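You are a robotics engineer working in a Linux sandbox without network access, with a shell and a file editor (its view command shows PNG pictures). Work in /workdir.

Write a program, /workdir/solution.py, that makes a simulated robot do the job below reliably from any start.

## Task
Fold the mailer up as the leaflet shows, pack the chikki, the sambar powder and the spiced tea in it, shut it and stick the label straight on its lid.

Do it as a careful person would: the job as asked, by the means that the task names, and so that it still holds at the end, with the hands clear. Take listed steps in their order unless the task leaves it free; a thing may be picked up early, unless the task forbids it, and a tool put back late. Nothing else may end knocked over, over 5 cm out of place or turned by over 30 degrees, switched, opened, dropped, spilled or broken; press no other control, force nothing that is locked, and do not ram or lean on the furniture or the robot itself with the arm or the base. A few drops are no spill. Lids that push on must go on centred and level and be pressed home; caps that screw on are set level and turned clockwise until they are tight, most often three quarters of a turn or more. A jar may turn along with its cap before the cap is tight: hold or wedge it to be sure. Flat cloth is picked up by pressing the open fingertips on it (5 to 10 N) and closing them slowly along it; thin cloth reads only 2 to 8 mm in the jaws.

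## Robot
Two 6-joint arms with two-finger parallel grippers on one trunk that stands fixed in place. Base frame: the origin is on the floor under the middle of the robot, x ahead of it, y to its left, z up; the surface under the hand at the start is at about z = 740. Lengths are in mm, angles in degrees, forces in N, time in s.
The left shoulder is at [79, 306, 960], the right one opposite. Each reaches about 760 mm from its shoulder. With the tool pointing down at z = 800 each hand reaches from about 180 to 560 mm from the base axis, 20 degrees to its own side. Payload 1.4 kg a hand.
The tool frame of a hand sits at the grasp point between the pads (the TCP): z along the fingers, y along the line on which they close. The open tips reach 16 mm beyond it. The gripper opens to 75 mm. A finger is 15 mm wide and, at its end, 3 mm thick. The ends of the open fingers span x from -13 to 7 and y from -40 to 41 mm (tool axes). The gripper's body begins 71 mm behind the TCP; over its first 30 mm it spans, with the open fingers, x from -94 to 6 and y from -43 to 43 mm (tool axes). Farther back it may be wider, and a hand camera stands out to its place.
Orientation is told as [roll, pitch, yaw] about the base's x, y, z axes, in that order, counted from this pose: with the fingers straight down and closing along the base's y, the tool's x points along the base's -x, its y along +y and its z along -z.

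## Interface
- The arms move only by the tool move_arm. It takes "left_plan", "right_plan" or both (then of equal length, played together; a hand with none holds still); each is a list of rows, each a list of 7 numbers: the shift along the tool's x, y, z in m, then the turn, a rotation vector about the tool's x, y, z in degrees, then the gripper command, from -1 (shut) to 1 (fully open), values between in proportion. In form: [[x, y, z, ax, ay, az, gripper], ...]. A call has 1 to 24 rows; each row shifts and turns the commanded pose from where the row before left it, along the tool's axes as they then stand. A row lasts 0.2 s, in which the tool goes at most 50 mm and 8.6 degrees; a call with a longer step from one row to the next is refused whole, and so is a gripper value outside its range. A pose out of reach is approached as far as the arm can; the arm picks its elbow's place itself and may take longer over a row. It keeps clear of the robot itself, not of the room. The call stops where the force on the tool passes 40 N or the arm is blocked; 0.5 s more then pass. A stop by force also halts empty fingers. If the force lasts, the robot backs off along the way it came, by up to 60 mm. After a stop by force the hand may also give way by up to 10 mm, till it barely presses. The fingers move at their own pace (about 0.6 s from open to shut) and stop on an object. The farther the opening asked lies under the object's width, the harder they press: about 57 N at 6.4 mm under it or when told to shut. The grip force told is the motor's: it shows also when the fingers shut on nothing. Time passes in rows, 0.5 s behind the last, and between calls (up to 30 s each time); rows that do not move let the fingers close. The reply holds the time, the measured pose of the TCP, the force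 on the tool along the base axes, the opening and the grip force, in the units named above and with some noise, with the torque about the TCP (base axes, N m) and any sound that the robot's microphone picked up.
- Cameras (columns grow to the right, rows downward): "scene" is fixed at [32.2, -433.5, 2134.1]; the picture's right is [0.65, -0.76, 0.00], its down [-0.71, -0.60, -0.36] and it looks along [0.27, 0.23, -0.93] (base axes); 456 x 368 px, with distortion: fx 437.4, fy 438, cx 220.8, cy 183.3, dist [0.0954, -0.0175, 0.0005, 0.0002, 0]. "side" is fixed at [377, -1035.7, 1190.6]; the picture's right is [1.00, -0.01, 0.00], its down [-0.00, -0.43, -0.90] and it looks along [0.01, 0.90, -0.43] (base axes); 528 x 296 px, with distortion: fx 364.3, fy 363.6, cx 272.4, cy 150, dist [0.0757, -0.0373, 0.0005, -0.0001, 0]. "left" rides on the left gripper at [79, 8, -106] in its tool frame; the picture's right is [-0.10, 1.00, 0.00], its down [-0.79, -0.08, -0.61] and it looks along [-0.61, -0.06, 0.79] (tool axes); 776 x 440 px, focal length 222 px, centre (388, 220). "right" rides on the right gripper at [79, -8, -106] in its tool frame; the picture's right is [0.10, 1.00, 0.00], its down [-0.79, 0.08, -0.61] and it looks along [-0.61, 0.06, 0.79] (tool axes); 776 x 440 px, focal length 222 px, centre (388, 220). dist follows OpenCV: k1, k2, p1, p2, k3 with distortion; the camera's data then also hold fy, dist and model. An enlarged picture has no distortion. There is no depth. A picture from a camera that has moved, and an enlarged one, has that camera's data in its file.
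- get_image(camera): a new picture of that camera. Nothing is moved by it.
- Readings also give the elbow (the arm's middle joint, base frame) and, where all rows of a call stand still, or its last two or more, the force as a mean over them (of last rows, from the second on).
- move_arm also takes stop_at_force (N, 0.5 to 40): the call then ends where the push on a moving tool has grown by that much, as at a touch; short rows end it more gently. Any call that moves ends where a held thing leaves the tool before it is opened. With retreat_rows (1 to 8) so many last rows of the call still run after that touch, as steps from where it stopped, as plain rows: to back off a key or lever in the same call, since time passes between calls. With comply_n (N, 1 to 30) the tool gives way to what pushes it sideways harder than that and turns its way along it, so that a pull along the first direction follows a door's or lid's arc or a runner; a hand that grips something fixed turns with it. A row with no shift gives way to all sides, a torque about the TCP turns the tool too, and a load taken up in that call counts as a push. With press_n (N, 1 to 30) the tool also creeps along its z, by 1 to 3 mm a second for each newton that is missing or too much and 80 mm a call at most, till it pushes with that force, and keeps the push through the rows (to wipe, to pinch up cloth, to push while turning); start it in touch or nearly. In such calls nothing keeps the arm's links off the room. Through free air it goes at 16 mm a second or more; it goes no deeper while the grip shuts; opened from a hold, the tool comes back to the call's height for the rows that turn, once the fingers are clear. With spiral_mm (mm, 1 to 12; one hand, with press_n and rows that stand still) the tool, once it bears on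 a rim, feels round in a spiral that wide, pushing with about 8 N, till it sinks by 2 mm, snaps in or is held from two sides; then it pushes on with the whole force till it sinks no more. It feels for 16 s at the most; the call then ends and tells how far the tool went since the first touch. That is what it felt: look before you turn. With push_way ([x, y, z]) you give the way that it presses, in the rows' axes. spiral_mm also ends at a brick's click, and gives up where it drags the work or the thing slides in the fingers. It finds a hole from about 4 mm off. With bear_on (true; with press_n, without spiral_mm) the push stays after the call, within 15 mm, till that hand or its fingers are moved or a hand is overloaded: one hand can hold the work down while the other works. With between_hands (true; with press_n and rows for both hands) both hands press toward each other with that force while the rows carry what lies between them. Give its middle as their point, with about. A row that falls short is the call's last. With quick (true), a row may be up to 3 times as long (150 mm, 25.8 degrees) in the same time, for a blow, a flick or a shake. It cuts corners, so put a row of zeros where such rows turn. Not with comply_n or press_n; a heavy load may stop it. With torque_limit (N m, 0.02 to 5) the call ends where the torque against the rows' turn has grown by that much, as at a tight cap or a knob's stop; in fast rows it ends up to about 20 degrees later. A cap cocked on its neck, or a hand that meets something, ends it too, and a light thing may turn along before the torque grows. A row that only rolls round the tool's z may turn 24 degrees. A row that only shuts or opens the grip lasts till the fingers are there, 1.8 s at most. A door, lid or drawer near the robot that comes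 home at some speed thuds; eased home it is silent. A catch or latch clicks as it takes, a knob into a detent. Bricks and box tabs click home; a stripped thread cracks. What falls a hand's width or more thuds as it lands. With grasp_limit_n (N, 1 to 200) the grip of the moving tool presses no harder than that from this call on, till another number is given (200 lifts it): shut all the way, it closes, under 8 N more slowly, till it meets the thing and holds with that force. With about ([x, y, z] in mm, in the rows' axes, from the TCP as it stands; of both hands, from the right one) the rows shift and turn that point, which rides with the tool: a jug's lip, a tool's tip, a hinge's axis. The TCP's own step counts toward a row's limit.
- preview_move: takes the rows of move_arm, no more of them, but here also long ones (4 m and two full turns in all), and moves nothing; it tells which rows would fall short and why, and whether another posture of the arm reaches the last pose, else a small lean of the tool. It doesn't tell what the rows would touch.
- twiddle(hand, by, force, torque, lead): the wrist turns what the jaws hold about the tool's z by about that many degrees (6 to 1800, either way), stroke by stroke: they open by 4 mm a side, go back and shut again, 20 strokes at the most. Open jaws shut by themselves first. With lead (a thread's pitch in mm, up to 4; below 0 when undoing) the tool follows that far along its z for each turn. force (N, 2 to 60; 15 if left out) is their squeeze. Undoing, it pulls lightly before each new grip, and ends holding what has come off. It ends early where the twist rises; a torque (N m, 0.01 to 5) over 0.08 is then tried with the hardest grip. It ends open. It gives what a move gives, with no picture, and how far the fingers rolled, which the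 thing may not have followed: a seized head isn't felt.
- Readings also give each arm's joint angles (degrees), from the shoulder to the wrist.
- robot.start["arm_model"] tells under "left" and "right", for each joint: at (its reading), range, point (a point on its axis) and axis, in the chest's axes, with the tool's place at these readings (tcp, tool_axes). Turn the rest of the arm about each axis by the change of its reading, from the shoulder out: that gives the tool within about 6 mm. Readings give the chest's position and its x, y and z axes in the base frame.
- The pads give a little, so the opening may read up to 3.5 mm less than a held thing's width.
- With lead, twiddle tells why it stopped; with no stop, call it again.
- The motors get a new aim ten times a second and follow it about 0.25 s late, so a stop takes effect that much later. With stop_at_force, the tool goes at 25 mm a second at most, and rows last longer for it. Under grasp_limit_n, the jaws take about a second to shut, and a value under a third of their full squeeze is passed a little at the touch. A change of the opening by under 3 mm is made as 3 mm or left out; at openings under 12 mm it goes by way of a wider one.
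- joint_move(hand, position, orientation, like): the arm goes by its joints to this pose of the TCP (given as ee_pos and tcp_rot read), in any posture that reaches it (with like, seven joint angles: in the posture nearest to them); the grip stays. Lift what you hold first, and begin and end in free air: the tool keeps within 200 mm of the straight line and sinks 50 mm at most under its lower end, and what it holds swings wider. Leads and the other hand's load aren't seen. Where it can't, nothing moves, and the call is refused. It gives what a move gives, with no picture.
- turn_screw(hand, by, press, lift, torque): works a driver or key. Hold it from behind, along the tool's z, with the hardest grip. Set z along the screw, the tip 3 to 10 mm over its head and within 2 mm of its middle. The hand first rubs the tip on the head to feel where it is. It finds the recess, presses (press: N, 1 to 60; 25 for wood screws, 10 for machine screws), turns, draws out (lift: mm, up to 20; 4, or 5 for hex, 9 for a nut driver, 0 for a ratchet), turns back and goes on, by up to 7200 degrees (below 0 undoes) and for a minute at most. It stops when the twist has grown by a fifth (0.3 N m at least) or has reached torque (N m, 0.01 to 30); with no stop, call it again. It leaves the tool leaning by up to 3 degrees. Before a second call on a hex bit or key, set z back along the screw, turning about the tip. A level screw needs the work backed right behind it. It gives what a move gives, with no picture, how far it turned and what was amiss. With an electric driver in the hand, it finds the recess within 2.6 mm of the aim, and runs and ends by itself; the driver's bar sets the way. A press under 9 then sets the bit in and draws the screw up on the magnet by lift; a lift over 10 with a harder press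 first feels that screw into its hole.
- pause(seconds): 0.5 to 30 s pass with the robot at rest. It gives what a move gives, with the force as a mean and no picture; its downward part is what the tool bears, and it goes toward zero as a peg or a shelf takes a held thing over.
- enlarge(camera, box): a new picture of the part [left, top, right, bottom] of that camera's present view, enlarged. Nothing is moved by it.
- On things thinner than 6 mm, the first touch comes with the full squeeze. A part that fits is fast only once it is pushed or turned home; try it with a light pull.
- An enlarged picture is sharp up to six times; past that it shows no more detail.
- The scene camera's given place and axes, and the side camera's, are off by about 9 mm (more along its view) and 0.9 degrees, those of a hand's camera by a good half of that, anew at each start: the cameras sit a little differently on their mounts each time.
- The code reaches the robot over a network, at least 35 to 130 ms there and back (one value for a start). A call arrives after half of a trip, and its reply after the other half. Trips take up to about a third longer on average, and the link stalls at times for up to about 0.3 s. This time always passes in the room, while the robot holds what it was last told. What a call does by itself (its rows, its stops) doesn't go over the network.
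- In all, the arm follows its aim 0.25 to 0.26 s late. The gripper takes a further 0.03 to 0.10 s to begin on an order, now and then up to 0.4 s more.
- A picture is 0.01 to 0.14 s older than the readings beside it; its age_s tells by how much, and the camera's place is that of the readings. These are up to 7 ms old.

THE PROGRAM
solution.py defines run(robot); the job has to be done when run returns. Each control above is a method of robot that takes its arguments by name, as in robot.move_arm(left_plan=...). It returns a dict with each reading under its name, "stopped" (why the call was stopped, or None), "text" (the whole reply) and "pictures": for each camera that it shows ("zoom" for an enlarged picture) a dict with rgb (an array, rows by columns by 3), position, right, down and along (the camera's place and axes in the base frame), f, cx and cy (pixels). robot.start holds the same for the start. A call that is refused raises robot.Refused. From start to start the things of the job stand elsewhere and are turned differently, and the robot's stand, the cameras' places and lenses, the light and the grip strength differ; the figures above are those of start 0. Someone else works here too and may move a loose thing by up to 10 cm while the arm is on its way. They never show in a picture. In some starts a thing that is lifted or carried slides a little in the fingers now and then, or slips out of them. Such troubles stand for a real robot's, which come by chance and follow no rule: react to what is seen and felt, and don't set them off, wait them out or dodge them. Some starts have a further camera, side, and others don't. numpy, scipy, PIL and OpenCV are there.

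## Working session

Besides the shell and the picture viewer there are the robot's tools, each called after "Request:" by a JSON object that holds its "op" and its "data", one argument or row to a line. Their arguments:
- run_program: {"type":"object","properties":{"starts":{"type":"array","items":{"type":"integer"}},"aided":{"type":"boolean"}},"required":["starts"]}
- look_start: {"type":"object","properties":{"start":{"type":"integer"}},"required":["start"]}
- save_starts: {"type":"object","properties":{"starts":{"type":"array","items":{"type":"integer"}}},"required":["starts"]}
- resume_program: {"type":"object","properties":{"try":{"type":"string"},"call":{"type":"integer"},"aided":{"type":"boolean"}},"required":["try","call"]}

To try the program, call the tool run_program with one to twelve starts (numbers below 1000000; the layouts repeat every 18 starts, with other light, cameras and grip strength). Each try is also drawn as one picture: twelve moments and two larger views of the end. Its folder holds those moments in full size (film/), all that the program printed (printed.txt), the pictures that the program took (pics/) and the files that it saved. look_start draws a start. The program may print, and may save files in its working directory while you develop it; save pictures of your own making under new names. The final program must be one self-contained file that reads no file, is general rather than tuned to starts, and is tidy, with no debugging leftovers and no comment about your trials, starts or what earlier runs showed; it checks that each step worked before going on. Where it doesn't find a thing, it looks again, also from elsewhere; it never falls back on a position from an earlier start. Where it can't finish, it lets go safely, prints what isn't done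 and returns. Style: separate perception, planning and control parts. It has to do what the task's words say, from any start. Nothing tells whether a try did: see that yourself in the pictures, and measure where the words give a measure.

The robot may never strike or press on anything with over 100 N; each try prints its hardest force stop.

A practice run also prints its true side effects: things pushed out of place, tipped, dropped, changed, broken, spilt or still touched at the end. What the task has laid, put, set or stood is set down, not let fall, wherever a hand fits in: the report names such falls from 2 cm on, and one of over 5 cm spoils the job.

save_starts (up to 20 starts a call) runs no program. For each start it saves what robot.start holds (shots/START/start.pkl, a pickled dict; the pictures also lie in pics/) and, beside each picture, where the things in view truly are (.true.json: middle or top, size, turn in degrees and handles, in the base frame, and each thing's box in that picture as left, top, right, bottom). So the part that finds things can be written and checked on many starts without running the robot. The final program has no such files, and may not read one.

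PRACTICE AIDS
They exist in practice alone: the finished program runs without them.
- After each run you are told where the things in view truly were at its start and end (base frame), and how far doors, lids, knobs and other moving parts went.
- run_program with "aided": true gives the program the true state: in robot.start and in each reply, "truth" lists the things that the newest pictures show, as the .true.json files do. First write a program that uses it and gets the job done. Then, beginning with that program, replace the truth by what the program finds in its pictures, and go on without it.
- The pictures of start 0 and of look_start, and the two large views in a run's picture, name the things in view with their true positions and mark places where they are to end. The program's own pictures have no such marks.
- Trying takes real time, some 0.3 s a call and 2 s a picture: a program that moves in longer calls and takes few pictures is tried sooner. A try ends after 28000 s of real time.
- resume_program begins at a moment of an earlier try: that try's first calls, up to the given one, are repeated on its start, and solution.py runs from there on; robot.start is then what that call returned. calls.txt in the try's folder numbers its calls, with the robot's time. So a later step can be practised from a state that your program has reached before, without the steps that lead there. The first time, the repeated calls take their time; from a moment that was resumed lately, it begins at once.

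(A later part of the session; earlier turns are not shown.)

Request:
{"op": "run_program", "data": {
  "starts": [0,1,2,3,4,5,7,8,9,13,15,16],
  "aided": true
}}

```text
start 0: the program ran to its end; ended at 621 s after 317 calls; force stops 0; side effects: none; picture: runs/086_start0/film.png
truly, at the start (base frame, mm): mailer middle [430.0, -55.0, 741.0], turned -78.0 degrees; chikki middle [466.0, -539.0, 749.0], turned -163.0 degrees; mailer inside top [434.0, -55.0, 743.0], turned -78.0 degrees; sambar powder middle [387.0, 283.0, 751.0], turned -107.0 degrees; spiced tea middle [400.0, -350.0, 751.0], turned -130.0 degrees; label middle [577.0, -318.0, 815.0], turned -78.0 degrees; mailer right front ear middle [368.0, -193.0, 741.0], turned to -0.0 degrees (shut 90.0, open 0.0); mailer right inner wall middle [472.0, -250.0, 741.0], turned to 0.0 degrees (shut 90.0, open 0.0); mailer right wall top middle [465.0, -217.0, 741.0], turned to 0.0 degrees (shut 90.0, open 0.0); mailer right outer wall middle [457.0, -182.0, 741.0], turned to -0.0 degrees (shut 90.0, open 0.0); mailer front wall middle [341.0, -75.0, 741.0], turned to 0.0 degrees (shut 90.0, open 0.0); mailer left inner wall middle [387.0, 139.0, 741.0], turned to 0.0 degrees (shut 90.0, open 0.0); mailer right back ear middle [543.0, -155.0, 741.0], turned to 0.0 degrees (shut 90.0, open 0.0); mailer left wall top middle [395.0, 106.0, 741.0], turned to 0.0 degrees (shut 90.0, open 0.0); label feeder middle [614.0, -310.0, 777.0], turned -78.0 degrees; mailer left outer wall middle [402.0, 72.0, 741.0], turned to -0.0 degrees (shut 90.0, open 0.0)
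truly, at the end (base frame, mm): mailer middle [404.0, -34.0, 741.0], turned -90.0 degrees; chikki middle [466.0, -539.0, 749.0], turned -163.0 degrees; mailer inside top [408.0, -34.0, 743.0], turned -90.0 degrees; sambar powder middle [397.0, 398.0, 751.0], turned -164.0 degrees; spiced tea middle [370.0, -456.0, 751.0], turned 153.0 degrees; label middle [577.0, -318.0, 815.0], turned -78.0 degrees; mailer right wall top middle [403.0, -172.0, 795.0], turned to 29.3 degrees (shut 90.0, open 0.0); mailer right inner wall middle [403.0, -145.0, 812.0], turned to 70.8 degrees (shut 90.0, open 0.0); mailer left inner wall middle [406.0, 164.0, 751.0], turned to 14.3 degrees (shut 90.0, open 0.0); mailer left wall top middle [406.0, 131.0, 742.0], turned to 0.6 degrees (shut 90.0, open 0.0); mailer right outer wall middle [403.0, -152.0, 767.0], turned to 52.1 degrees (shut 90.0, open 0.0); mailer right front ear middle [366.0, -131.0, 775.0], turned to 84.1 degrees (shut 90.0, open 0.0); mailer right lid wing middle [521.0, -145.0, 844.0], turned to -1.3 degrees (shut 90.0, open 0.0); mailer right back ear middle [447.0, -133.0, 778.0], turned to 81.4 degrees (shut 90.0, open 0.0); mailer left front ear middle [368.0, 64.0, 775.0], turned to 84.1 degrees (shut 90.0, open 0.0); mailer left outer wall middle [405.0, 96.0, 742.0], turned to 0.7 degrees (shut 90.0, open 0.0)
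truly, parts that move: mailer right front ear turns from 90 (shut) to 0 (open) degrees: -0 at the start, -12.9 to 144.1 on the way, 84.1 at the end; mailer right inner wall turns from 90 (shut) to 0 (open) degrees: 0 at the start, 0 to 122.3 on the way, 70.8 at the end; mailer right wall top turns from 90 (shut) to 0 (open) degrees: 0 at the start, -6 to 71 on the way, 29.3 at the end; mailer right outer wall turns from 90 (shut) to 0 (open) degrees: -0 at the start, -0.2 to 92 on the way, 52.1 at the end; mailer front wall turns from 90 (shut) to 0 (open) degrees: 0 at the start, 0 to 141.1 on the way, 82.5 at the end; mailer left inner wall turns from 90 (shut) to 0 (open) degrees: 0 at the start, 0 to 38.7 on the way, 14.3 at the end; mailer right back ear turns from 90 (shut) to 0 (open) degrees: 0 at the start, -1.3 to 139.3 on the way, 81.4 at the end; mailer left wall top turns from 90 (shut) to 0 (open) degrees: 0 at the start, -2.6 to 0.9 on the way, 0.6 at the end

start 1: the program ran to its end; ended at 593 s after 298 calls; force stops 0; side effects: none; picture: runs/086_start1/film.png
truly, at the start (base frame, mm): mailer middle [424.0, -67.0, 741.0], turned -70.0 degrees; chikki middle [374.0, -493.0, 749.0], turned -108.0 degrees; mailer inside top [428.0, -66.0, 743.0], turned -70.0 degrees; sambar powder middle [593.0, 218.0, 751.0], turned 149.0 degrees; spiced tea middle [491.0, -373.0, 751.0], turned -46.0 degrees; label middle [601.0, -313.0, 815.0], turned -73.0 degrees; mailer right front ear middle [382.0, -212.0, 741.0], turned to -0.0 degrees (shut 90.0, open 0.0); mailer left front ear middle [299.0, 16.0, 741.0], turned to -0.0 degrees (shut 90.0, open 0.0); mailer left outer wall middle [380.0, 55.0, 741.0], turned to -0.0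 degrees (shut 90.0, open 0.0); mailer left wall top middle [368.0, 88.0, 741.0], turned to 0.0 degrees (shut 90.0, open 0.0); mailer left inner wall middle [356.0, 120.0, 741.0], turned to 0.0 degrees (shut 90.0, open 0.0); mailer front wall middle [339.0, -98.0, 741.0], turned to 0.0 degrees (shut 90.0, open 0.0); mailer right outer wall middle [468.0, -190.0, 741.0], turned to -0.0 degrees (shut 90.0, open 0.0); mailer right wall top middle [480.0, -222.0, 741.0], turned to 0.0 degrees (shut 90.0, open 0.0); mailer right inner wall middle [492.0, -255.0, 741.0], turned to 0.0 degrees (shut 90.0, open 0.0); mailer left back ear middle [466.0, 77.0, 741.0], turned to 0.0 degrees (shut 90.0, open 0.0)
truly, at the end (base frame, mm): mailer middle [400.0, -66.0, 741.0], turned -85.0 degrees; chikki middle [374.0, -493.0, 749.0], turned -108.0 degrees; mailer inside top [404.0, -66.0, 743.0], turned -85.0 degrees; sambar powder middle [403.0, 359.0, 751.0], turned -170.0 degrees; spiced tea middle [332.0, -615.0, 751.0], turned -50.0 degrees; label middle [601.0, -313.0, 815.0], turned -73.0 degrees; mailer right wall top middle [411.0, -204.0, 793.0], turned to 48.6 degrees (shut 90.0, open 0.0); mailer right inner wall middle [409.0, -176.0, 812.0], turned to 51.1 degrees (shut 90.0, open 0.0); mailer left inner wall middle [384.0, 131.0, 750.0], turned to 14.0 degrees (shut 90.0, open 0.0); mailer right outer wall middle [410.0, -184.0, 766.0], turned to 50.2 degrees (shut 90.0, open 0.0); mailer left wall top middle [386.0, 98.0, 742.0], turned to 0.5 degrees (shut 90.0, open 0.0); mailer right front ear middle [372.0, -166.0, 774.0], turned to 84.7 degrees (shut 90.0, open 0.0); mailer right back ear middle [453.0, -165.0, 778.0], turned to 72.9 degrees (shut 90.0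, open 0.0); mailer left lid wing middle [504.0, 53.0, 848.0], turned to 10.6 degrees (shut 90.0, open 0.0); mailer left back ear middle [436.0, 41.0, 778.0], turned to 70.2 degrees (shut 90.0, open 0.0); mailer left outer wall middle [389.0, 64.0, 742.0], turned to 0.6 degrees (shut 90.0, open 0.0)
truly, parts that move: mailer right front ear turns from 90 (shut) to 0 (open) degrees: -0 at the start, -14.6 to 145.2 on the way, 84.7 at the end; mailer left front ear turns from 90 (shut) to 0 (open) degrees: -0 at the start, -14.6 to 144.4 on the way, 84 at the end; mailer left outer wall turns from 90 (shut) to 0 (open) degrees: -0 at the start, -0.2 to 1.5 on the way, 0.6 at the end; mailer left wall top turns from 90 (shut) to 0 (open) degrees: 0 at the start, -3 to 0.9 on the way, 0.5 at the end; mailer left inner wall turns from 90 (shut) to 0 (open) degrees: 0 at the start, 0 to 38 on the way, 14 at the end; mailer front wall turns from 90 (shut) to 0 (open) degrees: 0 at the start, 0 to 141.9 on the way, 84.2 at the end; mailer right outer wall turns from 90 (shut) to 0 (open) degrees: -0 at the start, -0.2 to 90.4 on the way, 50.2 at the end; mailer right wall top turns from 90 (shut) to 0 (open) degrees: 0 at the start, -2.6 to 88.5 on the way, 48.6 at the end

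start 2: the program ran to its end; ended at 767 s after 399 calls; force stops 1, the hardest at 40 N; side effects: none; picture: runs/086_start2/film.png
truly, at the start (base frame, mm): mailer middle [270.0, 41.0, 741.0], turned -51.0 degrees; chikki middle [422.0, -293.0, 749.0], turned -40.0 degrees; mailer inside top [273.0, 43.0, 743.0], turned -51.0 degrees; sambar powder middle [458.0, 418.0, 751.0], turned -103.0 degrees; spiced tea middle [253.0, -197.0, 751.0], turned -26.0 degrees; label middle [540.0, -245.0, 815.0], turned -72.0 degrees; mailer back wall middle [340.0, 98.0, 741.0], turned to -0.0 degrees (shut 90.0, open 0.0); mailer right inner wall middle [395.0, -114.0, 741.0], turned to 0.0 degrees (shut 90.0, open 0.0); mailer right wall top middle [373.0, -87.0, 741.0], turned to 0.0 degrees (shut 90.0, open 0.0); mailer lid middle [409.0, 154.0, 741.0], turned to -0.0 degrees (shut 90.0, open 0.0); mailer right front ear middle [277.0, -110.0, 741.0], turned to -0.0 degrees (shut 90.0, open 0.0); mailer right outer wall middle [352.0, -60.0, 741.0], turned to -0.0 degrees (shut 90.0, open 0.0); mailer right back ear middle [415.0, 3.0, 741.0], turned to 0.0 degrees (shut 90.0, open 0.0); mailer left back ear middle [263.0, 191.0, 741.0], turned to 0.0 degrees (shut 90.0, open 0.0); mailer right lid wing middle [479.0, 68.0, 741.0], turned to 0.0 degrees (shut 90.0, open 0.0); mailer left lid wing middle [341.0, 240.0, 741.0], turned to 0.0 degrees (shut 90.0, open 0.0)
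truly, at the end (base frame, mm): mailer middle [337.0, -16.0, 741.0], turned -82.0 degrees; chikki middle [358.0, -472.0, 749.0], turned -30.0 degrees; mailer inside top [341.0, -16.0, 743.0], turned -82.0 degrees; sambar powder middle [458.0, 418.0, 751.0], turned -103.0 degrees; spiced tea middle [289.0, -555.0, 751.0], turned -47.0 degrees; label middle [540.0, -245.0, 815.0], turned -72.0 degrees; mailer right wall top middle [357.0, -153.0, 794.0], turned to 48.4 degrees (shut 90.0, open 0.0); mailer right inner wall middle [353.0, -126.0, 813.0], turned to 50.0 degrees (shut 90.0, open 0.0); mailer right outer wall middle [354.0, -134.0, 766.0], turned to 50.3 degrees (shut 90.0, open 0.0); mailer right front ear middle [316.0, -118.0, 774.0], turned to 84.6 degrees (shut 90.0, open 0.0); mailer right back ear middle [397.0, -106.0, 779.0], turned to 83.9 degrees (shut 90.0, open 0.0); mailer right lid wing middle [478.0, -107.0, 838.0], turned to -0.5 degrees (shut 90.0, open 0.0); mailer front wall middle [276.0, -25.0, 773.0], turned to 84.5 degrees (shut 90.0, open 0.0); label feeder middle [576.0, -233.0, 777.0], turned -72.0 degrees; mailer back wall middle [407.0, -6.0, 771.0], turned to 67.2 degrees (shut 90.0, open 0.0); mailer lid middle [462.0, 2.0, 838.0], turned to -25.1 degrees (shut 90.0, open 0.0)
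truly, parts that move: mailer back wall turns from 90 (shut) to 0 (open) degrees: -0 at the start, -0.1 to 126.5 on the way, 67.2 at the end; mailer right inner wall turns from 90 (shut) to 0 (open) degrees: 0 at the start, 0 to 91 on the way, 50 at the end; mailer right wall top turns from 90 (shut) to 0 (open) degrees: 0 at the start, -2.5 to 87.6 on the way, 48.4 at the end; mailer lid turns from 90 (shut) to 0 (open) degrees: -0 at the start, -44 to 2.2 on the way, -25.1 at the end; mailer right front ear turns from 90 (shut) to 0 (open) degrees: -0 at the start, -17.1 to 144.8 on the way, 84.6 at the end; mailer right outer wall turns from 90 (shut) to 0 (open) degrees: -0 at the start, -0.1 to 90.4 on the way, 50.3 at the end; mailer right back ear turns from 90 (shut) to 0 (open) degrees: 0 at the start, 0 to 143.9 on the way, 83.9 at the end; mailer left back ear turns from 90 (shut) to 0 (open) degrees: 0 at the start, -4.3 to 121.6 on the way, 69.3 at the end

start 3: the program ran to its end; ended at 606 s after 308 calls; force stops 0; side effects: none; picture: runs/086_start3/film.png
truly, at the start (base frame, mm): mailer middle [389.0, -1.0, 741.0], turned -39.0 degrees; chikki middle [419.0, -432.0, 749.0], turned -17.0 degrees; mailer inside top [391.0, 2.0, 743.0], turned -39.0 degrees; sambar powder middle [328.0, 332.0, 751.0], turned 81.0 degrees; spiced tea middle [372.0, -272.0, 751.0], turned -99.0 degrees; label middle [561.0, -347.0, 815.0], turned -82.0 degrees; mailer left outer wall middle [288.0, 81.0, 741.0], turned to -0.0 degrees (shut 90.0, open 0.0); mailer left front ear middle [239.0, 7.0, 741.0], turned to -0.0 degrees (shut 90.0, open 0.0); mailer left wall top middle [261.0, 103.0, 741.0], turned to -0.0 degrees (shut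 90.0, open 0.0); mailer left inner wall middle [235.0, 125.0, 741.0], turned to -0.0 degrees (shut 90.0, open 0.0); mailer right front ear middle [426.0, -147.0, 741.0], turned to -0.0 degrees (shut 90.0, open 0.0); mailer left back ear middle [352.0, 145.0, 741.0], turned to 0.0 degrees (shut 90.0, open 0.0); mailer front wall middle [332.0, -71.0, 741.0], turned to 0.0 degrees (shut 90.0, open 0.0); mailer back wall middle [446.0, 69.0, 741.0], turned to -0.0 degrees (shut 90.0, open 0.0); mailer right outer wall middle [490.0, -83.0, 741.0], turned to -0.0 degrees (shut 90.0, open 0.0); mailer left lid wing middle [417.0, 208.0, 741.0], turned to 0.0 degrees (shut 90.0, open 0.0)
truly, at the end (base frame, mm): mailer middle [353.0, -42.0, 741.0], turned -79.0 degrees; chikki middle [419.0, -432.0, 749.0], turned -17.0 degrees; mailer inside top [357.0, -41.0, 743.0], turned -79.0 degrees; sambar powder middle [350.0, 444.0, 751.0], turned 24.0 degrees; spiced tea middle [327.0, -508.0, 751.0], turned -37.0 degrees; label middle [561.0, -347.0, 815.0], turned -82.0 degrees; mailer right wall top middle [379.0, -177.0, 794.0], turned to 51.5 degrees (shut 90.0, open 0.0); mailer right inner wall middle [374.0, -151.0, 814.0], turned to 45.0 degrees (shut 90.0, open 0.0); mailer right outer wall middle [376.0, -158.0, 766.0], turned to 50.7 degrees (shut 90.0, open 0.0); mailer right front ear middle [337.0, -145.0, 774.0], turned to 84.7 degrees (shut 90.0, open 0.0); mailer right back ear middle [421.0, -129.0, 780.0], turned to 83.7 degrees (shut 90.0, open 0.0); mailer right lid wing middle [508.0, -124.0, 829.0], turned to -0.6 degrees (shut 90.0, open 0.0); mailer front wall middle [292.0, -54.0, 773.0], turned to 84.6 degrees (shut 90.0, open 0.0); mailer left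 inner wall middle [315.0, 152.0, 750.0], turned to 14.3 degrees (shut 90.0, open 0.0); label feeder middle [598.0, -342.0, 777.0], turned -82.0 degrees; mailer back wall middle [425.0, -28.0, 770.0], turned to 62.6 degrees (shut 90.0, open 0.0)
truly, parts that move: mailer left outer wall turns from 90 (shut) to 0 (open) degrees: -0 at the start, -0.3 to 1.4 on the way, 0.4 at the end; mailer left front ear turns from 90 (shut) to 0 (open) degrees: -0 at the start, -18.2 to 144.8 on the way, 84.2 at the end; mailer left wall top turns from 90 (shut) to 0 (open) degrees: -0 at the start, -2.9 to 0.7 on the way, 0.4 at the end; mailer left inner wall turns from 90 (shut) to 0 (open) degrees: -0 at the start, -0 to 39 on the way, 14.3 at the end; mailer right front ear turns from 90 (shut) to 0 (open) degrees: -0 at the start, -18.2 to 145.1 on the way, 84.7 at the end; mailer left back ear turns from 90 (shut) to 0 (open) degrees: 0 at the start, -1.3 to 121.5 on the way, 70 at the end; mailer front wall turns from 90 (shut) to 0 (open) degrees: 0 at the start, 0 to 143 on the way, 84.6 at the end; mailer back wall turns from 90 (shut) to 0 (open) degrees: -0 at the start, -0.1 to 114.7 on the way, 62.6 at the end

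start 4: the program ran to its end; ended at 641 s after 333 calls; force stops 1, the hardest at 40 N; side effects: none; picture: runs/086_start4/film.png
truly, at the start (base frame, mm): mailer middle [424.0, 96.0, 741.0], turned -89.0 degrees; chikki middle [410.0, -355.0, 749.0], turned -132.0 degrees; mailer inside top [428.0, 96.0, 743.0], turned -89.0 degrees; sambar powder middle [544.0, 401.0, 751.0], turned -81.0 degrees; spiced tea middle [351.0, -229.0, 751.0], turned -136.0 degrees; label middle [558.0, -235.0, 815.0], turned -80.0 degrees; mailer front wall middle [334.0, 94.0, 741.0], turned to 0.0 degrees (shut 90.0, open 0.0); mailer right inner wall middle [428.0, -103.0, 741.0], turned to 0.0 degrees (shut 90.0, open 0.0); mailer right front ear middle [338.0, -27.0, 741.0], turned to -0.0 degrees (shut 90.0, open 0.0); mailer left front ear middle [333.0, 215.0, 741.0], turned to -0.0 degrees (shut 90.0, open 0.0); mailer right wall top middle [428.0, -69.0, 741.0], turned to 0.0 degrees (shut 90.0, open 0.0); mailer right outer wall middle [427.0, -34.0, 741.0], turned to -0.0 degrees (shut 90.0, open 0.0); mailer left outer wall middle [422.0, 226.0, 741.0], turned to -0.0 degrees (shut 90.0, open 0.0); mailer back wall middle [515.0, 98.0, 741.0], turned to -0.0 degrees (shut 90.0, open 0.0); mailer left wall top middle [421.0, 260.0, 741.0], turned to 0.0 degrees (shut 90.0, open 0.0); label feeder middle [595.0, -228.0, 777.0], turned -80.0 degrees
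truly, at the end (base frame, mm): mailer middle [384.0, 96.0, 741.0], turned -87.0 degrees; chikki middle [370.0, -464.0, 749.0], turned 151.0 degrees; mailer inside top [388.0, 96.0, 743.0], turned -87.0 degrees; sambar powder middle [544.0, 401.0, 751.0], turned -81.0 degrees; spiced tea middle [481.0, -412.0, 751.0], turned 165.0 degrees; label middle [558.0, -235.0, 815.0], turned -80.0 degrees; mailer right wall top middle [391.0, -43.0, 794.0], turned to 27.0 degrees (shut 90.0, open 0.0); mailer right inner wall middle [390.0, -19.0, 815.0], turned to 66.1 degrees (shut 90.0, open 0.0); mailer right outer wall middle [390.0, -22.0, 766.0], turned to 50.7 degrees (shut 90.0, open 0.0); mailer right front ear middle [348.0, -3.0, 777.0], turned to 84.6 degrees (shut 90.0, open 0.0); mailer right back ear middle [436.0, -5.0, 779.0], turned to 71.2 degrees (shut 90.0, open 0.0); mailer right lid wing middle [515.0, -8.0, 839.0], turned to -1.5 degrees (shut 90.0, open 0.0); label feeder middle [595.0, -228.0, 777.0], turned -80.0 degrees; mailer front wall middle [318.0, 93.0, 772.0], turned to 77.0 degrees (shut 90.0, open 0.0); mailer back wall middle [455.0, 100.0, 771.0], turned to 67.7 degrees (shut 90.0, open 0.0); mailer lid middle [508.0, 102.0, 839.0], turned to -24.4 degrees (shut 90.0, open 0.0)
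truly, parts that move: mailer front wall turns from 90 (shut) to 0 (open) degrees: 0 at the start, 0 to 131.5 on the way, 77 at the end; mailer right inner wall turns from 90 (shut) to 0 (open) degrees: 0 at the start, 0 to 115.2 on the way, 66.1 at the end; mailer right front ear turns from 90 (shut) to 0 (open) degrees: -0 at the start, -0 to 144.7 on the way, 84.6 at the end; mailer left front ear turns from 90 (shut) to 0 (open) degrees: -0 at the start, -0 to 144.1 on the way, 83.8 at the end; mailer right wall top turns from 90 (shut) to 0 (open) degrees: 0 at the start, -2.6 to 56 on the way, 27 at the end; mailer right outer wall turns from 90 (shut) to 0 (open) degrees: -0 at the start, -0.2 to 90.4 on the way, 50.7 at the end; mailer left outer wall turns from 90 (shut) to 0 (open) degrees: -0 at the start, -0.2 to 1.3 on the way, -0 at the end; mailer back wall turns from 90 (shut) to 0 (open) degrees: -0 at the start, -0.1 to 125.5 on the way, 67.7 at the end

start 5: the program ran to its end; ended at 381 s after 211 calls; force stops 1, the hardest at 40 N; side effects: none; picture: runs/086_start5/film.png
truly, at the start (base frame, mm): mailer middle [373.0, 136.0, 741.0], turned -107.0 degrees; chikki middle [305.0, -264.0, 749.0], turned 180.0 degrees; mailer inside top [377.0, 135.0, 743.0], turned -107.0 degrees; sambar powder middle [371.0, 499.0, 751.0], turned -101.0 degrees; spiced tea middle [342.0, -162.0, 751.0], turned 143.0 degrees; label middle [550.0, -161.0, 815.0], turned -65.0 degrees; mailer left outer wall middle [412.0, 260.0, 741.0], turned to -0.0 degrees (shut 90.0, open 0.0); mailer left front ear middle [324.0, 278.0, 741.0], turned to -0.0 degrees (shut 90.0, open 0.0); mailer front wall middle [287.0, 163.0, 741.0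], turned to 0.0 degrees (shut 90.0, open 0.0); mailer left wall top middle [422.0, 293.0, 741.0], turned to 0.0 degrees (shut 90.0, open 0.0); mailer left inner wall middle [432.0, 326.0, 741.0], turned to 0.0 degrees (shut 90.0, open 0.0); mailer left back ear middle [494.0, 225.0, 741.0], turned to 0.0 degrees (shut 90.0, open 0.0); mailer back wall middle [459.0, 109.0, 741.0], turned to -0.0 degrees (shut 90.0, open 0.0); mailer right front ear middle [252.0, 47.0, 741.0], turned to -0.0 degrees (shut 90.0, open 0.0); mailer right outer wall middle [334.0, 12.0, 741.0], turned to -0.0 degrees (shut 90.0, open 0.0); mailer left lid wing middle [578.0, 187.0, 741.0], turned to 0.0 degrees (shut 90.0, open 0.0)
truly, at the end (base frame, mm): mailer middle [326.0, 73.0, 742.0], turned -90.0 degrees; chikki middle [347.0, -451.0, 749.0], turned 154.0 degrees; mailer inside top [330.0, 73.0, 743.0], turned -90.0 degrees; sambar powder middle [371.0, 499.0, 751.0], turned -101.0 degrees; spiced tea middle [458.0, -392.0, 751.0], turned 168.0 degrees; label middle [550.0, -161.0, 815.0], turned -65.0 degrees; mailer left inner wall middle [326.0, 271.0, 748.0], turned to 13.9 degrees (shut 90.0, open 0.0); mailer left wall top middle [326.0, 238.0, 742.0], turned to -1.2 degrees (shut 90.0, open 0.0); mailer right inner wall middle [327.0, -125.0, 748.0], turned to 14.0 degrees (shut 90.0, open 0.0); mailer left outer wall middle [326.0, 203.0, 742.0], turned to 0.1 degrees (shut 90.0, open 0.0); mailer right wall top middle [327.0, -92.0, 742.0], turned to -1.1 degrees (shut 90.0, open 0.0); mailer left front ear middle [238.0, 194.0, 750.0], turned to 0.2 degrees (shut 90.0, open 0.0); mailer left back ear middle [415.0, 194.0, 742.0], turned to 0.2 degrees (shut 90.0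, open 0.0); mailer right outer wall middle [327.0, -57.0, 742.0], turned to 0.1 degrees (shut 90.0, open 0.0); mailer right front ear middle [239.0, -48.0, 750.0], turned to 0.6 degrees (shut 90.0, open 0.0); mailer right back ear middle [416.0, -48.0, 742.0], turned to 0.1 degrees (shut 90.0, open 0.0)
truly, parts that move: mailer left outer wall turns from 90 (shut) to 0 (open) degrees: -0 at the start, -0.2 to 0.2 on the way, 0.1 at the end; mailer left front ear turns from 90 (shut) to 0 (open) degrees: -0 at the start, -0 to 0.2 on the way, 0.2 at the end; mailer front wall turns from 90 (shut) to 0 (open) degrees: 0 at the start, 0 to 37 on the way, 15.7 at the end; mailer left wall top turns from 90 (shut) to 0 (open) degrees: 0 at the start, -2.6 to 0.8 on the way, -1.2 at the end; mailer left inner wall turns from 90 (shut) to 0 (open) degrees: 0 at the start, 0 to 38.7 on the way, 13.9 at the end; mailer left back ear turns from 90 (shut) to 0 (open) degrees: 0 at the start, 0 to 0.3 on the way, 0.2 at the end; mailer back wall turns from 90 (shut) to 0 (open) degrees: -0 at the start, -0.1 to -0 on the way, -0 at the end; mailer right front ear turns from 90 (shut) to 0 (open) degrees: -0 at the start, -0 to 0.8 on the way, 0.6 at the end

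start 7: the program ran to its end; ended at 726 s after 389 calls; force stops 0; side effects: none; picture: runs/086_start7/film.png
truly, at the start (base frame, mm): mailer middle [401.0, 96.0, 741.0], turned -104.0 degrees; chikki middle [601.0, -348.0, 749.0], turned -152.0 degrees; mailer inside top [405.0, 95.0, 743.0], turned -104.0 degrees; sambar powder middle [580.0, 301.0, 751.0], turned -51.0 degrees; spiced tea middle [480.0, -154.0, 751.0], turned -28.0 degrees; label middle [569.0, -173.0, 815.0], turned -84.0 degrees; mailer front wall middle [314.0, 118.0, 741.0], turned to 0.0 degrees (shut 90.0, open 0.0); mailer left front ear middle [344.0, 236.0, 741.0], turned to -0.0 degrees (shut 90.0, open 0.0); mailer right front ear middle [285.0, 1.0, 741.0], turned to -0.0 degrees (shut 90.0, open 0.0); mailer left outer wall middle [433.0, 223.0, 741.0], turned to -0.0 degrees (shut 90.0, open 0.0); mailer right outer wall middle [370.0, -30.0, 741.0], turned to -0.0 degrees (shut 90.0, open 0.0); mailer left wall top middle [441.0, 256.0, 741.0], turned to 0.0 degrees (shut 90.0, open 0.0); mailer back wall middle [489.0, 74.0, 741.0], turned to -0.0 degrees (shut 90.0, open 0.0); mailer right wall top middle [361.0, -63.0, 741.0], turned to 0.0 degrees (shut 90.0, open 0.0); mailer left inner wall middle [450.0, 290.0, 741.0], turned to 0.0 degrees (shut 90.0, open 0.0); mailer left back ear middle [517.0, 192.0, 741.0], turned to 0.0 degrees (shut 90.0, open 0.0)
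truly, at the end (base frame, mm): mailer middle [384.0, 61.0, 741.0], turned -76.0 degrees; chikki middle [601.0, -348.0, 749.0], turned -152.0 degrees; mailer inside top [388.0, 62.0, 743.0], turned -76.0 degrees; sambar powder middle [326.0, 502.0, 751.0], turned 37.0 degrees; spiced tea middle [371.0, -434.0, 751.0], turned -23.0 degrees; label middle [569.0, -173.0, 815.0], turned -84.0 degrees; mailer right inner wall middle [414.0, -59.0, 820.0], turned to 73.3 degrees (shut 90.0, open 0.0); mailer right wall top middle [418.0, -75.0, 793.0], turned to 3.8 degrees (shut 90.0, open 0.0); mailer right front ear middle [371.0, -43.0, 775.0], turned to 83.7 degrees (shut 90.0, open 0.0); mailer right outer wall middle [413.0, -54.0, 766.0], turned to 50.6 degrees (shut 90.0, open 0.0); mailer right back ear middle [460.0, -27.0, 780.0], turned to 70.3 degrees (shut 90.0, open 0.0); mailer right lid wing middle [540.0, -12.0, 835.0], turned to 19.0 degrees (shut 90.0, open 0.0); label feeder middle [607.0, -169.0, 777.0], turned -84.0 degrees; mailer front wall middle [322.0, 46.0, 772.0], turned to 80.9 degrees (shut 90.0, open 0.0); mailer back wall middle [456.0, 79.0, 769.0], turned to 61.1 degrees (shut 90.0, open 0.0); mailer lid middle [517.0, 94.0, 829.0], turned to -27.1 degrees (shut 90.0, open 0.0)
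truly, parts that move: mailer front wall turns from 90 (shut) to 0 (open) degrees: 0 at the start, 0 to 137.1 on the way, 80.9 at the end; mailer left front ear turns from 90 (shut) to 0 (open) degrees: -0 at the start, -4.7 to 144 on the way, 83.5 at the end; mailer right front ear turns from 90 (shut) to 0 (open) degrees: -0 at the start, -4.7 to 143.6 on the way, 83.7 at the end; mailer left outer wall turns from 90 (shut) to 0 (open) degrees: -0 at the start, -0.2 to 1.4 on the way, 0.6 at the end; mailer right outer wall turns from 90 (shut) to 0 (open) degrees: -0 at the start, -0.1 to 90.5 on the way, 50.6 at the end; mailer left wall top turns from 90 (shut) to 0 (open) degrees: 0 at the start, -3 to 0.6 on the way, 0.4 at the end; mailer back wall turns from 90 (shut) to 0 (open) degrees: -0 at the start, -0.1 to 111.5 on the way, 61.1 at the end; mailer right wall top turns from 90 (shut) to 0 (open) degrees: 0 at the start, -16.8 to 61.2 on the way, 3.8 at the end

start 8: the program ran to its end; ended at 570 s after 293 calls; force stops 0; side effects: none; picture: runs/086_start8/film.png
truly, at the start (base frame, mm): mailer middle [387.0, -25.0, 741.0], turned -71.0 degrees; chikki middle [401.0, -484.0, 749.0], turned 68.0 degrees; mailer inside top [391.0, -23.0, 743.0], turned -71.0 degrees; sambar powder middle [386.0, 279.0, 751.0], turned -55.0 degrees; spiced tea middle [585.0, -240.0, 751.0], turned -62.0 degrees; label middle [551.0, -395.0, 815.0], turned -90.0 degrees; mailer left front ear middle [264.0, 62.0, 741.0], turned to -0.0 degrees (shut 90.0, open 0.0); mailer front wall middle [301.0, -53.0, 741.0], turned to 0.0 degrees (shut 90.0, open 0.0); mailer right front ear middle [341.0, -168.0, 741.0], turned to -0.0 degrees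 (shut 90.0, open 0.0); mailer left outer wall middle [345.0, 99.0, 741.0], turned to -0.0 degrees (shut 90.0, open 0.0); mailer right wall top middle [440.0, -181.0, 741.0], turned to 0.0 degrees (shut 90.0, open 0.0); mailer right inner wall middle [450.0, -213.0, 741.0], turned to 0.0 degrees (shut 90.0, open 0.0); mailer right outer wall middle [428.0, -148.0, 741.0], turned to -0.0 degrees (shut 90.0, open 0.0); mailer left wall top middle [334.0, 132.0, 741.0], turned to 0.0 degrees (shut 90.0, open 0.0); mailer left inner wall middle [323.0, 164.0, 741.0], turned to 0.0 degrees (shut 90.0, open 0.0); mailer left back ear middle [433.0, 119.0, 741.0], turned to 0.0 degrees (shut 90.0, open 0.0)
truly, at the end (base frame, mm): mailer middle [369.0, -29.0, 741.0], turned -83.0 degrees; chikki middle [401.0, -484.0, 749.0], turned 68.0 degrees; mailer inside top [373.0, -28.0, 743.0], turned -83.0 degrees; sambar powder middle [391.0, 397.0, 751.0], turned 16.0 degrees; spiced tea middle [585.0, -240.0, 751.0], turned -62.0 degrees; label middle [551.0, -395.0, 815.0], turned -90.0 degrees; mailer right wall top middle [386.0, -167.0, 794.0], turned to 25.5 degrees (shut 90.0, open 0.0); mailer right inner wall middle [383.0, -141.0, 812.0], turned to 73.6 degrees (shut 90.0, open 0.0); mailer left inner wall middle [345.0, 168.0, 750.0], turned to 14.0 degrees (shut 90.0, open 0.0); mailer left wall top middle [349.0, 135.0, 742.0], turned to 0.5 degrees (shut 90.0, open 0.0); mailer left lid wing middle [469.0, 94.0, 847.0], turned to 9.7 degrees (shut 90.0, open 0.0); mailer right outer wall middle [383.0, -146.0, 766.0], turned to 50.7 degrees (shut 90.0, open 0.0); mailer right front ear middle [345.0, -130.0, 774.0], turned to 84.6 degrees (shut 90.0, open 0.0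); mailer left back ear middle [400.0, 80.0, 778.0], turned to 69.3 degrees (shut 90.0, open 0.0); mailer left outer wall middle [353.0, 100.0, 742.0], turned to 0.7 degrees (shut 90.0, open 0.0); mailer right back ear middle [425.0, -125.0, 778.0], turned to 73.2 degrees (shut 90.0, open 0.0)
truly, parts that move: mailer left front ear turns from 90 (shut) to 0 (open) degrees: -0 at the start, -18.3 to 145 on the way, 84.2 at the end; mailer front wall turns from 90 (shut) to 0 (open) degrees: 0 at the start, 0 to 143 on the way, 84.7 at the end; mailer right front ear turns from 90 (shut) to 0 (open) degrees: -0 at the start, -18.3 to 145.1 on the way, 84.6 at the end; mailer left outer wall turns from 90 (shut) to 0 (open) degrees: -0 at the start, -0.2 to 1.7 on the way, 0.7 at the end; mailer right wall top turns from 90 (shut) to 0 (open) degrees: 0 at the start, -7.1 to 63.7 on the way, 25.5 at the end; mailer right inner wall turns from 90 (shut) to 0 (open) degrees: 0 at the start, 0 to 125.4 on the way, 73.6 at the end; mailer right outer wall turns from 90 (shut) to 0 (open) degrees: -0 at the start, -0.2 to 90.4 on the way, 50.7 at the end; mailer left wall top turns from 90 (shut) to 0 (open) degrees: 0 at the start, -2.9 to 0.8 on the way, 0.5 at the end

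start 9: the program ran to its end; ended at 987 s after 508 calls; force stops 2, the hardest at 40 N; side effects: parcel left back ear is still touched; parcel right side is still touched; parcel right inner is still touched; picture: runs/086_start9/film.png
truly, at the start (base frame, mm): mailer middle [360.0, 124.0, 741.0], turned -100.0 degrees; chikki middle [529.0, -251.0, 749.0], turned -88.0 degrees; mailer inside top [364.0, 123.0, 743.0], turned -100.0 degrees; sambar powder middle [586.0, 450.0, 751.0], turned 4.0 degrees; spiced tea middle [407.0, -238.0, 751.0], turned 9.0 degrees; label middle [595.0, -59.0, 815.0], turned -125.0 degrees; mailer left outer wall middle [381.0, 252.0, 741.0], turned to 0.0 degrees (shut 90.0, open 0.0); mailer left wall top middle [387.0, 286.0, 741.0], turned to -0.0 degrees (shut 90.0, open 0.0); mailer left front ear middle [292.0, 258.0, 741.0], turned to 0.0 degrees (shut 90.0, open 0.0); mailer left inner wall middle [393.0, 320.0, 741.0], turned to 0.0 degrees (shut 90.0, open 0.0); mailer left back ear middle [468.0, 228.0, 741.0], turned to 0.0 degrees (shut 90.0, open 0.0); mailer front wall middle [271.0, 138.0, 741.0], turned to 0.0 degrees (shut 90.0, open 0.0); mailer back wall middle [449.0, 109.0, 741.0], turned to -0.0 degrees (shut 90.0, open 0.0); mailer left lid wing middle [556.0, 203.0, 741.0], turned to 0.0 degrees (shut 90.0, open 0.0); mailer lid middle [537.0, 94.0, 741.0], turned to -0.0 degrees (shut 90.0, open 0.0); mailer right outer wall middle [338.0, -5.0, 742.0], turned to 0.0 degrees (shut 90.0, open 0.0)
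truly, at the end (base frame, mm): mailer middle [358.0, 82.0, 741.0], turned -73.0 degrees; chikki middle [529.0, -251.0, 749.0], turned -88.0 degrees; mailer inside top [362.0, 83.0, 743.0], turned -73.0 degrees; sambar powder middle [586.0, 450.0, 751.0], turned 4.0 degrees; spiced tea middle [367.0, -460.0, 751.0], turned -28.0 degrees; label middle [596.0, -51.0, 815.0], turned -128.0 degrees; mailer right inner wall middle [379.0, 13.0, 796.0], turned to 117.1 degrees (shut 90.0, open 0.0); mailer right wall top middle [387.0, -13.0, 808.0], turned to 3.2 degrees (shut 90.0, open 0.0); mailer left back ear middle [363.0, 194.0, 773.0], turned to 66.0 degrees (shut 90.0, open 0.0); mailer right outer wall middle [387.0, -13.0, 773.0], turned to 88.5 degrees (shut 90.0, open 0.0); mailer right front ear middle [350.0, -14.0, 774.0], turned to 101.5 degrees (shut 90.0, open 0.0); mailer left outer wall middle [321.0, 207.0, 742.0], turned to 0.5 degrees (shut 90.0, open 0.0); mailer left front ear middle [296.0, 166.0, 774.0], turned to 83.6 degrees (shut 90.0, open 0.0); mailer right back ear middle [419.0, 1.0, 773.0], turned to 89.4 degrees (shut 90.0, open 0.0); mailer left wall top middle [311.0, 240.0, 742.0], turned to 0.3 degrees (shut 90.0, open 0.0); mailer left inner wall middle [301.0, 272.0, 751.0], turned to 14.9 degrees (shut 90.0, open 0.0)
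truly, parts that move: mailer left outer wall turns from 90 (shut) to 0 (open) degrees: 0 at the start, -0.2 to 1.7 on the way, 0.5 at the end; mailer left wall top turns from 90 (shut) to 0 (open) degrees: -0 at the start, -2.8 to 0.8 on the way, 0.3 at the end; mailer left front ear turns from 90 (shut) to 0 (open) degrees: 0 at the start, -4.7 to 143.8 on the way, 83.6 at the end; mailer left inner wall turns from 90 (shut) to 0 (open) degrees: 0 at the start, 0 to 38.7 on the way, 14.9 at the end; mailer left back ear turns from 90 (shut) to 0 (open) degrees: 0 at the start, -0.1 to 121.9 on the way, 66 at the end; mailer front wall turns from 90 (shut) to 0 (open) degrees: 0 at the start, 0 to 137 on the way, 81 at the end; mailer back wall turns from 90 (shut) to 0 (open) degrees: -0 at the start, -0.4 to 117.5 on the way, 86.9 at the end; mailer left lid wing turns from 90 (shut) to 0 (open) degrees: 0 at the start, 0 to 36.7 on the way, 13 at the end

start 13: the program ran to its end; ended at 319 s after 169 calls; force stops 0; side effects: none; picture: runs/086_start13/film.png
truly, at the start (base frame, mm): mailer middle [480.0, 123.0, 741.0], turned -80.0 degrees; chikki middle [467.0, -385.0, 749.0], turned -79.0 degrees; mailer inside top [484.0, 123.0, 743.0], turned -80.0 degrees; sambar powder middle [532.0, 389.0, 751.0], turned 172.0 degrees; spiced tea middle [414.0, -177.0, 751.0], turned 25.0 degrees; label middle [672.0, -214.0, 815.0], turned -94.0 degrees; mailer right front ear middle [413.0, -12.0, 741.0], turned to -0.0 degrees (shut 90.0, open 0.0); mailer left inner wall middle [446.0, 319.0, 741.0], turned to 0.0 degrees (shut 90.0, open 0.0); mailer right inner wall middle [514.0, -74.0, 741.0], turned to 0.0 degrees (shut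 90.0, open 0.0); mailer right wall top middle [508.0, -40.0, 741.0], turned to 0.0 degrees (shut 90.0, open 0.0); mailer left wall top middle [452.0, 285.0, 741.0], turned to 0.0 degrees (shut 90.0, open 0.0); mailer right outer wall middle [502.0, -5.0, 741.0], turned to -0.0 degrees (shut 90.0, open 0.0); mailer front wall middle [391.0, 107.0, 741.0], turned to 0.0 degrees (shut 90.0, open 0.0); mailer left front ear middle [372.0, 227.0, 741.0], turned to -0.0 degrees (shut 90.0, open 0.0); mailer left outer wall middle [458.0, 251.0, 741.0], turned to -0.0 degrees (shut 90.0, open 0.0); mailer left back ear middle [547.0, 257.0, 741.0], turned to 0.0 degrees (shut 90.0, open 0.0)
truly, at the end (base frame, mm): mailer middle [400.0, 12.0, 742.0], turned -91.0 degrees; chikki middle [467.0, -385.0, 749.0], turned -79.0 degrees; mailer inside top [404.0, 12.0, 743.0], turned -91.0 degrees; sambar powder middle [381.0, 428.0, 751.0], turned -159.0 degrees; spiced tea middle [370.0, -440.0, 751.0], turned -24.0 degrees; label middle [672.0, -214.0, 815.0], turned -94.0 degrees; mailer right inner wall middle [398.0, -186.0, 750.0], turned to 16.3 degrees (shut 90.0, open 0.0); mailer left inner wall middle [403.0, 210.0, 749.0], turned to 14.1 degrees (shut 90.0, open 0.0); mailer right wall top middle [398.0, -153.0, 742.0], turned to -0.3 degrees (shut 90.0, open 0.0); mailer left wall top middle [403.0, 177.0, 742.0], turned to -1.2 degrees (shut 90.0, open 0.0); mailer left front ear middle [338.0, 134.0, 771.0], turned to -1.0 degrees (shut 90.0, open 0.0); mailer right front ear middle [335.0, -108.0, 771.0], turned to -1.0 degrees (shut 90.0, open 0.0); mailer right outer wall middle [399.0, -118.0, 742.0], turned to 0.0 degrees (shut 90.0, open 0.0); mailer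 left outer wall middle [402.0, 142.0, 742.0], turned to 0.1 degrees (shut 90.0, open 0.0); mailer right back ear middle [488.0, -110.0, 742.0], turned to 0.1 degrees (shut 90.0, open 0.0); mailer left back ear middle [491.0, 132.0, 742.0], turned to 0.0 degrees (shut 90.0, open 0.0)
truly, parts that move: mailer right front ear turns from 90 (shut) to 0 (open) degrees: -0 at the start, -9.5 to 0.1 on the way, -1 at the end; mailer left inner wall turns from 90 (shut) to 0 (open) degrees: 0 at the start, 0 to 39.3 on the way, 14.1 at the end; mailer right inner wall turns from 90 (shut) to 0 (open) degrees: 0 at the start, 0 to 38.1 on the way, 16.3 at the end; mailer right wall top turns from 90 (shut) to 0 (open) degrees: 0 at the start, -1.1 to 1.1 on the way, -0.3 at the end; mailer left wall top turns from 90 (shut) to 0 (open) degrees: 0 at the start, -3.1 to 0.6 on the way, -1.2 at the end; mailer right outer wall turns from 90 (shut) to 0 (open) degrees: -0 at the start, -0.1 to 0.3 on the way, 0 at the end; mailer front wall turns from 90 (shut) to 0 (open) degrees: 0 at the start, 0 to 139.5 on the way, 82.1 at the end; mailer left front ear turns from 90 (shut) to 0 (open) degrees: -0 at the start, -9.5 to -0 on the way, -1 at the end

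start 15: the program ran to its end; ended at 692 s after 361 calls; force stops 0; side effects: none; picture: runs/086_start15/film.png
truly, at the start (base frame, mm): mailer middle [444.0, 128.0, 741.0], turned -117.0 degrees; chikki middle [377.0, -312.0, 749.0], turned 164.0 degrees; mailer inside top [448.0, 127.0, 743.0], turned -117.0 degrees; sambar powder middle [583.0, 437.0, 751.0], turned -77.0 degrees; spiced tea middle [447.0, -220.0, 751.0], turned 79.0 degrees; label middle [679.0, -191.0, 815.0], turned -108.0 degrees; mailer right front ear middle [310.0, 60.0, 741.0], turned to -0.0 degrees (shut 90.0, open 0.0); mailer front wall middle [363.0, 169.0, 741.0], turned to 0.0 degrees (shut 90.0, open 0.0); mailer right outer wall middle [385.0, 12.0, 741.0], turned to -0.0 degrees (shut 90.0, open 0.0); mailer right wall top middle [370.0, -19.0, 741.0], turned to 0.0 degrees (shut 90.0, open 0.0); mailer right inner wall middle [354.0, -49.0, 741.0], turned to 0.0 degrees (shut 90.0, open 0.0); mailer left front ear middle [419.0, 277.0, 741.0], turned to -0.0 degrees (shut 90.0, open 0.0); mailer right back ear middle [469.0, -20.0, 741.0], turned to 0.0 degrees (shut 90.0, open 0.0); mailer back wall middle [525.0, 88.0, 741.0], turned to -0.0 degrees (shut 90.0, open 0.0); mailer left outer wall middle [502.0, 245.0, 741.0], turned to -0.0 degrees (shut 90.0, open 0.0); mailer left wall top middle [518.0, 276.0, 741.0], turned to 0.0 degrees (shut 90.0, open 0.0)
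truly, at the end (base frame, mm): mailer middle [356.0, -10.0, 741.0], turned -84.0 degrees; chikki middle [350.0, -442.0, 749.0], turned 155.0 degrees; mailer inside top [360.0, -10.0, 743.0], turned -84.0 degrees; sambar powder middle [583.0, 437.0, 751.0], turned -77.0 degrees; spiced tea middle [486.0, -324.0, 751.0], turned -3.0 degrees; label middle [679.0, -191.0, 815.0], turned -108.0 degrees; mailer right wall top middle [370.0, -148.0, 794.0], turned to 30.5 degrees (shut 90.0, open 0.0); mailer left inner wall middle [335.0, 187.0, 751.0], turned to 14.1 degrees (shut 90.0, open 0.0); mailer right inner wall middle [367.0, -121.0, 810.0], turned to 74.2 degrees (shut 90.0, open 0.0); mailer left lid wing middle [458.0, 111.0, 847.0], turned to 8.9 degrees (shut 90.0, open 0.0); mailer left wall top middle [338.0, 154.0, 742.0], turned to 0.4 degrees (shut 90.0, open 0.0); mailer right outer wall middle [368.0, -128.0, 766.0], turned to 50.8 degrees (shut 90.0, open 0.0); mailer left back ear middle [389.0, 98.0, 778.0], turned to 69.5 degrees (shut 90.0, open 0.0); mailer right front ear middle [330.0, -111.0, 774.0], turned to 84.7 degrees (shut 90.0, open 0.0); mailer left outer wall middle [342.0, 119.0, 742.0], turned to 0.7 degrees (shut 90.0, open 0.0); mailer left front ear middle [310.0, 83.0, 774.0], turned to 84.2 degrees (shut 90.0, open 0.0)
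truly, parts that move: mailer right front ear turns from 90 (shut) to 0 (open) degrees: -0 at the start, -15 to 145.2 on the way, 84.7 at the end; mailer front wall turns from 90 (shut) to 0 (open) degrees: 0 at the start, 0 to 142.1 on the way, 84.3 at the end; mailer right outer wall turns from 90 (shut) to 0 (open) degrees: -0 at the start, -0.2 to 90.4 on the way, 50.8 at the end; mailer right wall top turns from 90 (shut) to 0 (open) degrees: 0 at the start, -13.9 to 63.6 on the way, 30.5 at the end; mailer right inner wall turns from 90 (shut) to 0 (open) degrees: 0 at the start, 0 to 126.5 on the way, 74.2 at the end; mailer left front ear turns from 90 (shut) to 0 (open) degrees: -0 at the start, -15 to 145 on the way, 84.2 at the end; mailer right back ear turns from 90 (shut) to 0 (open) degrees: 0 at the start, -1.3 to 122.2 on the way, 73.2 at the end; mailer back wall turns from 90 (shut) to 0 (open) degrees: -0 at the start, -0.1 to 135.3 on the way, 72.4 at the end

start 16: the program ran to its end; ended at 809 s after 404 calls; force stops 1, the hardest at 40 N; side effects: none; picture: runs/086_start16/film.png
truly, at the start (base frame, mm): mailer middle [331.0, 86.0, 741.0], turned -53.0 degrees; chikki middle [584.0, -456.0, 749.0], turned 71.0 degrees; mailer inside top [335.0, 88.0, 743.0], turned -53.0 degrees; sambar powder middle [335.0, 400.0, 751.0], turned 62.0 degrees; spiced tea middle [352.0, -316.0, 751.0], turned -145.0 degrees; label middle [495.0, -246.0, 815.0], turned -94.0 degrees; mailer front wall middle [260.0, 32.0, 741.0], turned to 0.0 degrees (shut 90.0, open 0.0); label feeder middle [533.0, -248.0, 777.0], turned -94.0 degrees; mailer left front ear middle [187.0, 129.0, 741.0], turned to -0.0 degrees (shut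 90.0, open 0.0); mailer left outer wall middle [253.0, 190.0, 741.0], turned to -0.0 degrees (shut 90.0, open 0.0); mailer left wall top middle [232.0, 217.0, 741.0], turned to 0.0 degrees (shut 90.0, open 0.0); mailer back wall middle [404.0, 141.0, 741.0], turned to -0.0 degrees (shut 90.0, open 0.0); mailer left back ear middle [330.0, 236.0, 741.0], turned to 0.0 degrees (shut 90.0, open 0.0); mailer right front ear middle [333.0, -64.0, 741.0], turned to -0.0 degrees (shut 90.0, open 0.0); mailer left inner wall middle [211.0, 245.0, 741.0], turned to 0.0 degrees (shut 90.0, open 0.0); mailer right inner wall middle [452.0, -73.0, 741.0], turned to 0.0 degrees (shut 90.0, open 0.0)
truly, at the end (base frame, mm): mailer middle [321.0, 64.0, 741.0], turned -79.0 degrees; chikki middle [584.0, -456.0, 749.0], turned 71.0 degrees; mailer inside top [325.0, 64.0, 743.0], turned -79.0 degrees; sambar powder middle [335.0, 523.0, 751.0], turned 41.0 degrees; spiced tea middle [395.0, -399.0, 751.0], turned 164.0 degrees; label middle [495.0, -246.0, 815.0], turned -94.0 degrees; mailer right wall top middle [348.0, -75.0, 792.0], turned to 30.1 degrees (shut 90.0, open 0.0); mailer right inner wall middle [343.0, -52.0, 816.0], turned to 60.2 degrees (shut 90.0, open 0.0); mailer right outer wall middle [344.0, -54.0, 765.0], turned to 48.4 degrees (shut 90.0, open 0.0); mailer right front ear middle [304.0, -39.0, 774.0], turned to 83.7 degrees (shut 90.0, open 0.0); mailer right back ear middle [390.0, -28.0, 780.0], turned to 71.1 degrees (shut 90.0, open 0.0); label feeder middle [533.0, -248.0, 777.0], turned -94.0 degrees; mailer right lid wing middle [466.0, -18.0, 843.0], turned to 31.7 degrees (shut 90.0, open 0.0); mailer front wall middle [260.0, 52.0, 773.0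], turned to 83.4 degrees (shut 90.0, open 0.0); mailer back wall middle [394.0, 77.0, 770.0], turned to 62.7 degrees (shut 90.0, open 0.0); mailer lid middle [453.0, 89.0, 832.0], turned to -25.3 degrees (shut 90.0, open 0.0)
truly, parts that move: mailer front wall turns from 90 (shut) to 0 (open) degrees: 0 at the start, 0 to 140.6 on the way, 83.4 at the end; mailer left front ear turns from 90 (shut) to 0 (open) degrees: -0 at the start, -11.9 to 143.9 on the way, 83.5 at the end; mailer left outer wall turns from 90 (shut) to 0 (open) degrees: -0 at the start, -0.2 to 1.5 on the way, 0.3 at the end; mailer left wall top turns from 90 (shut) to 0 (open) degrees: 0 at the start, -2.6 to 1.1 on the way, 0.4 at the end; mailer back wall turns from 90 (shut) to 0 (open) degrees: -0 at the start, -0.7 to 123.8 on the way, 62.7 at the end; mailer left back ear turns from 90 (shut) to 0 (open) degrees: 0 at the start, -0.2 to 143.6 on the way, 78.3 at the end; mailer right front ear turns from 90 (shut) to 0 (open) degrees: -0 at the start, -11.9 to 143.2 on the way, 83.7 at the end; mailer left inner wall turns from 90 (shut) to 0 (open) degrees: 0 at the start, 0 to 38.4 on the way, 14.8 at the end
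```

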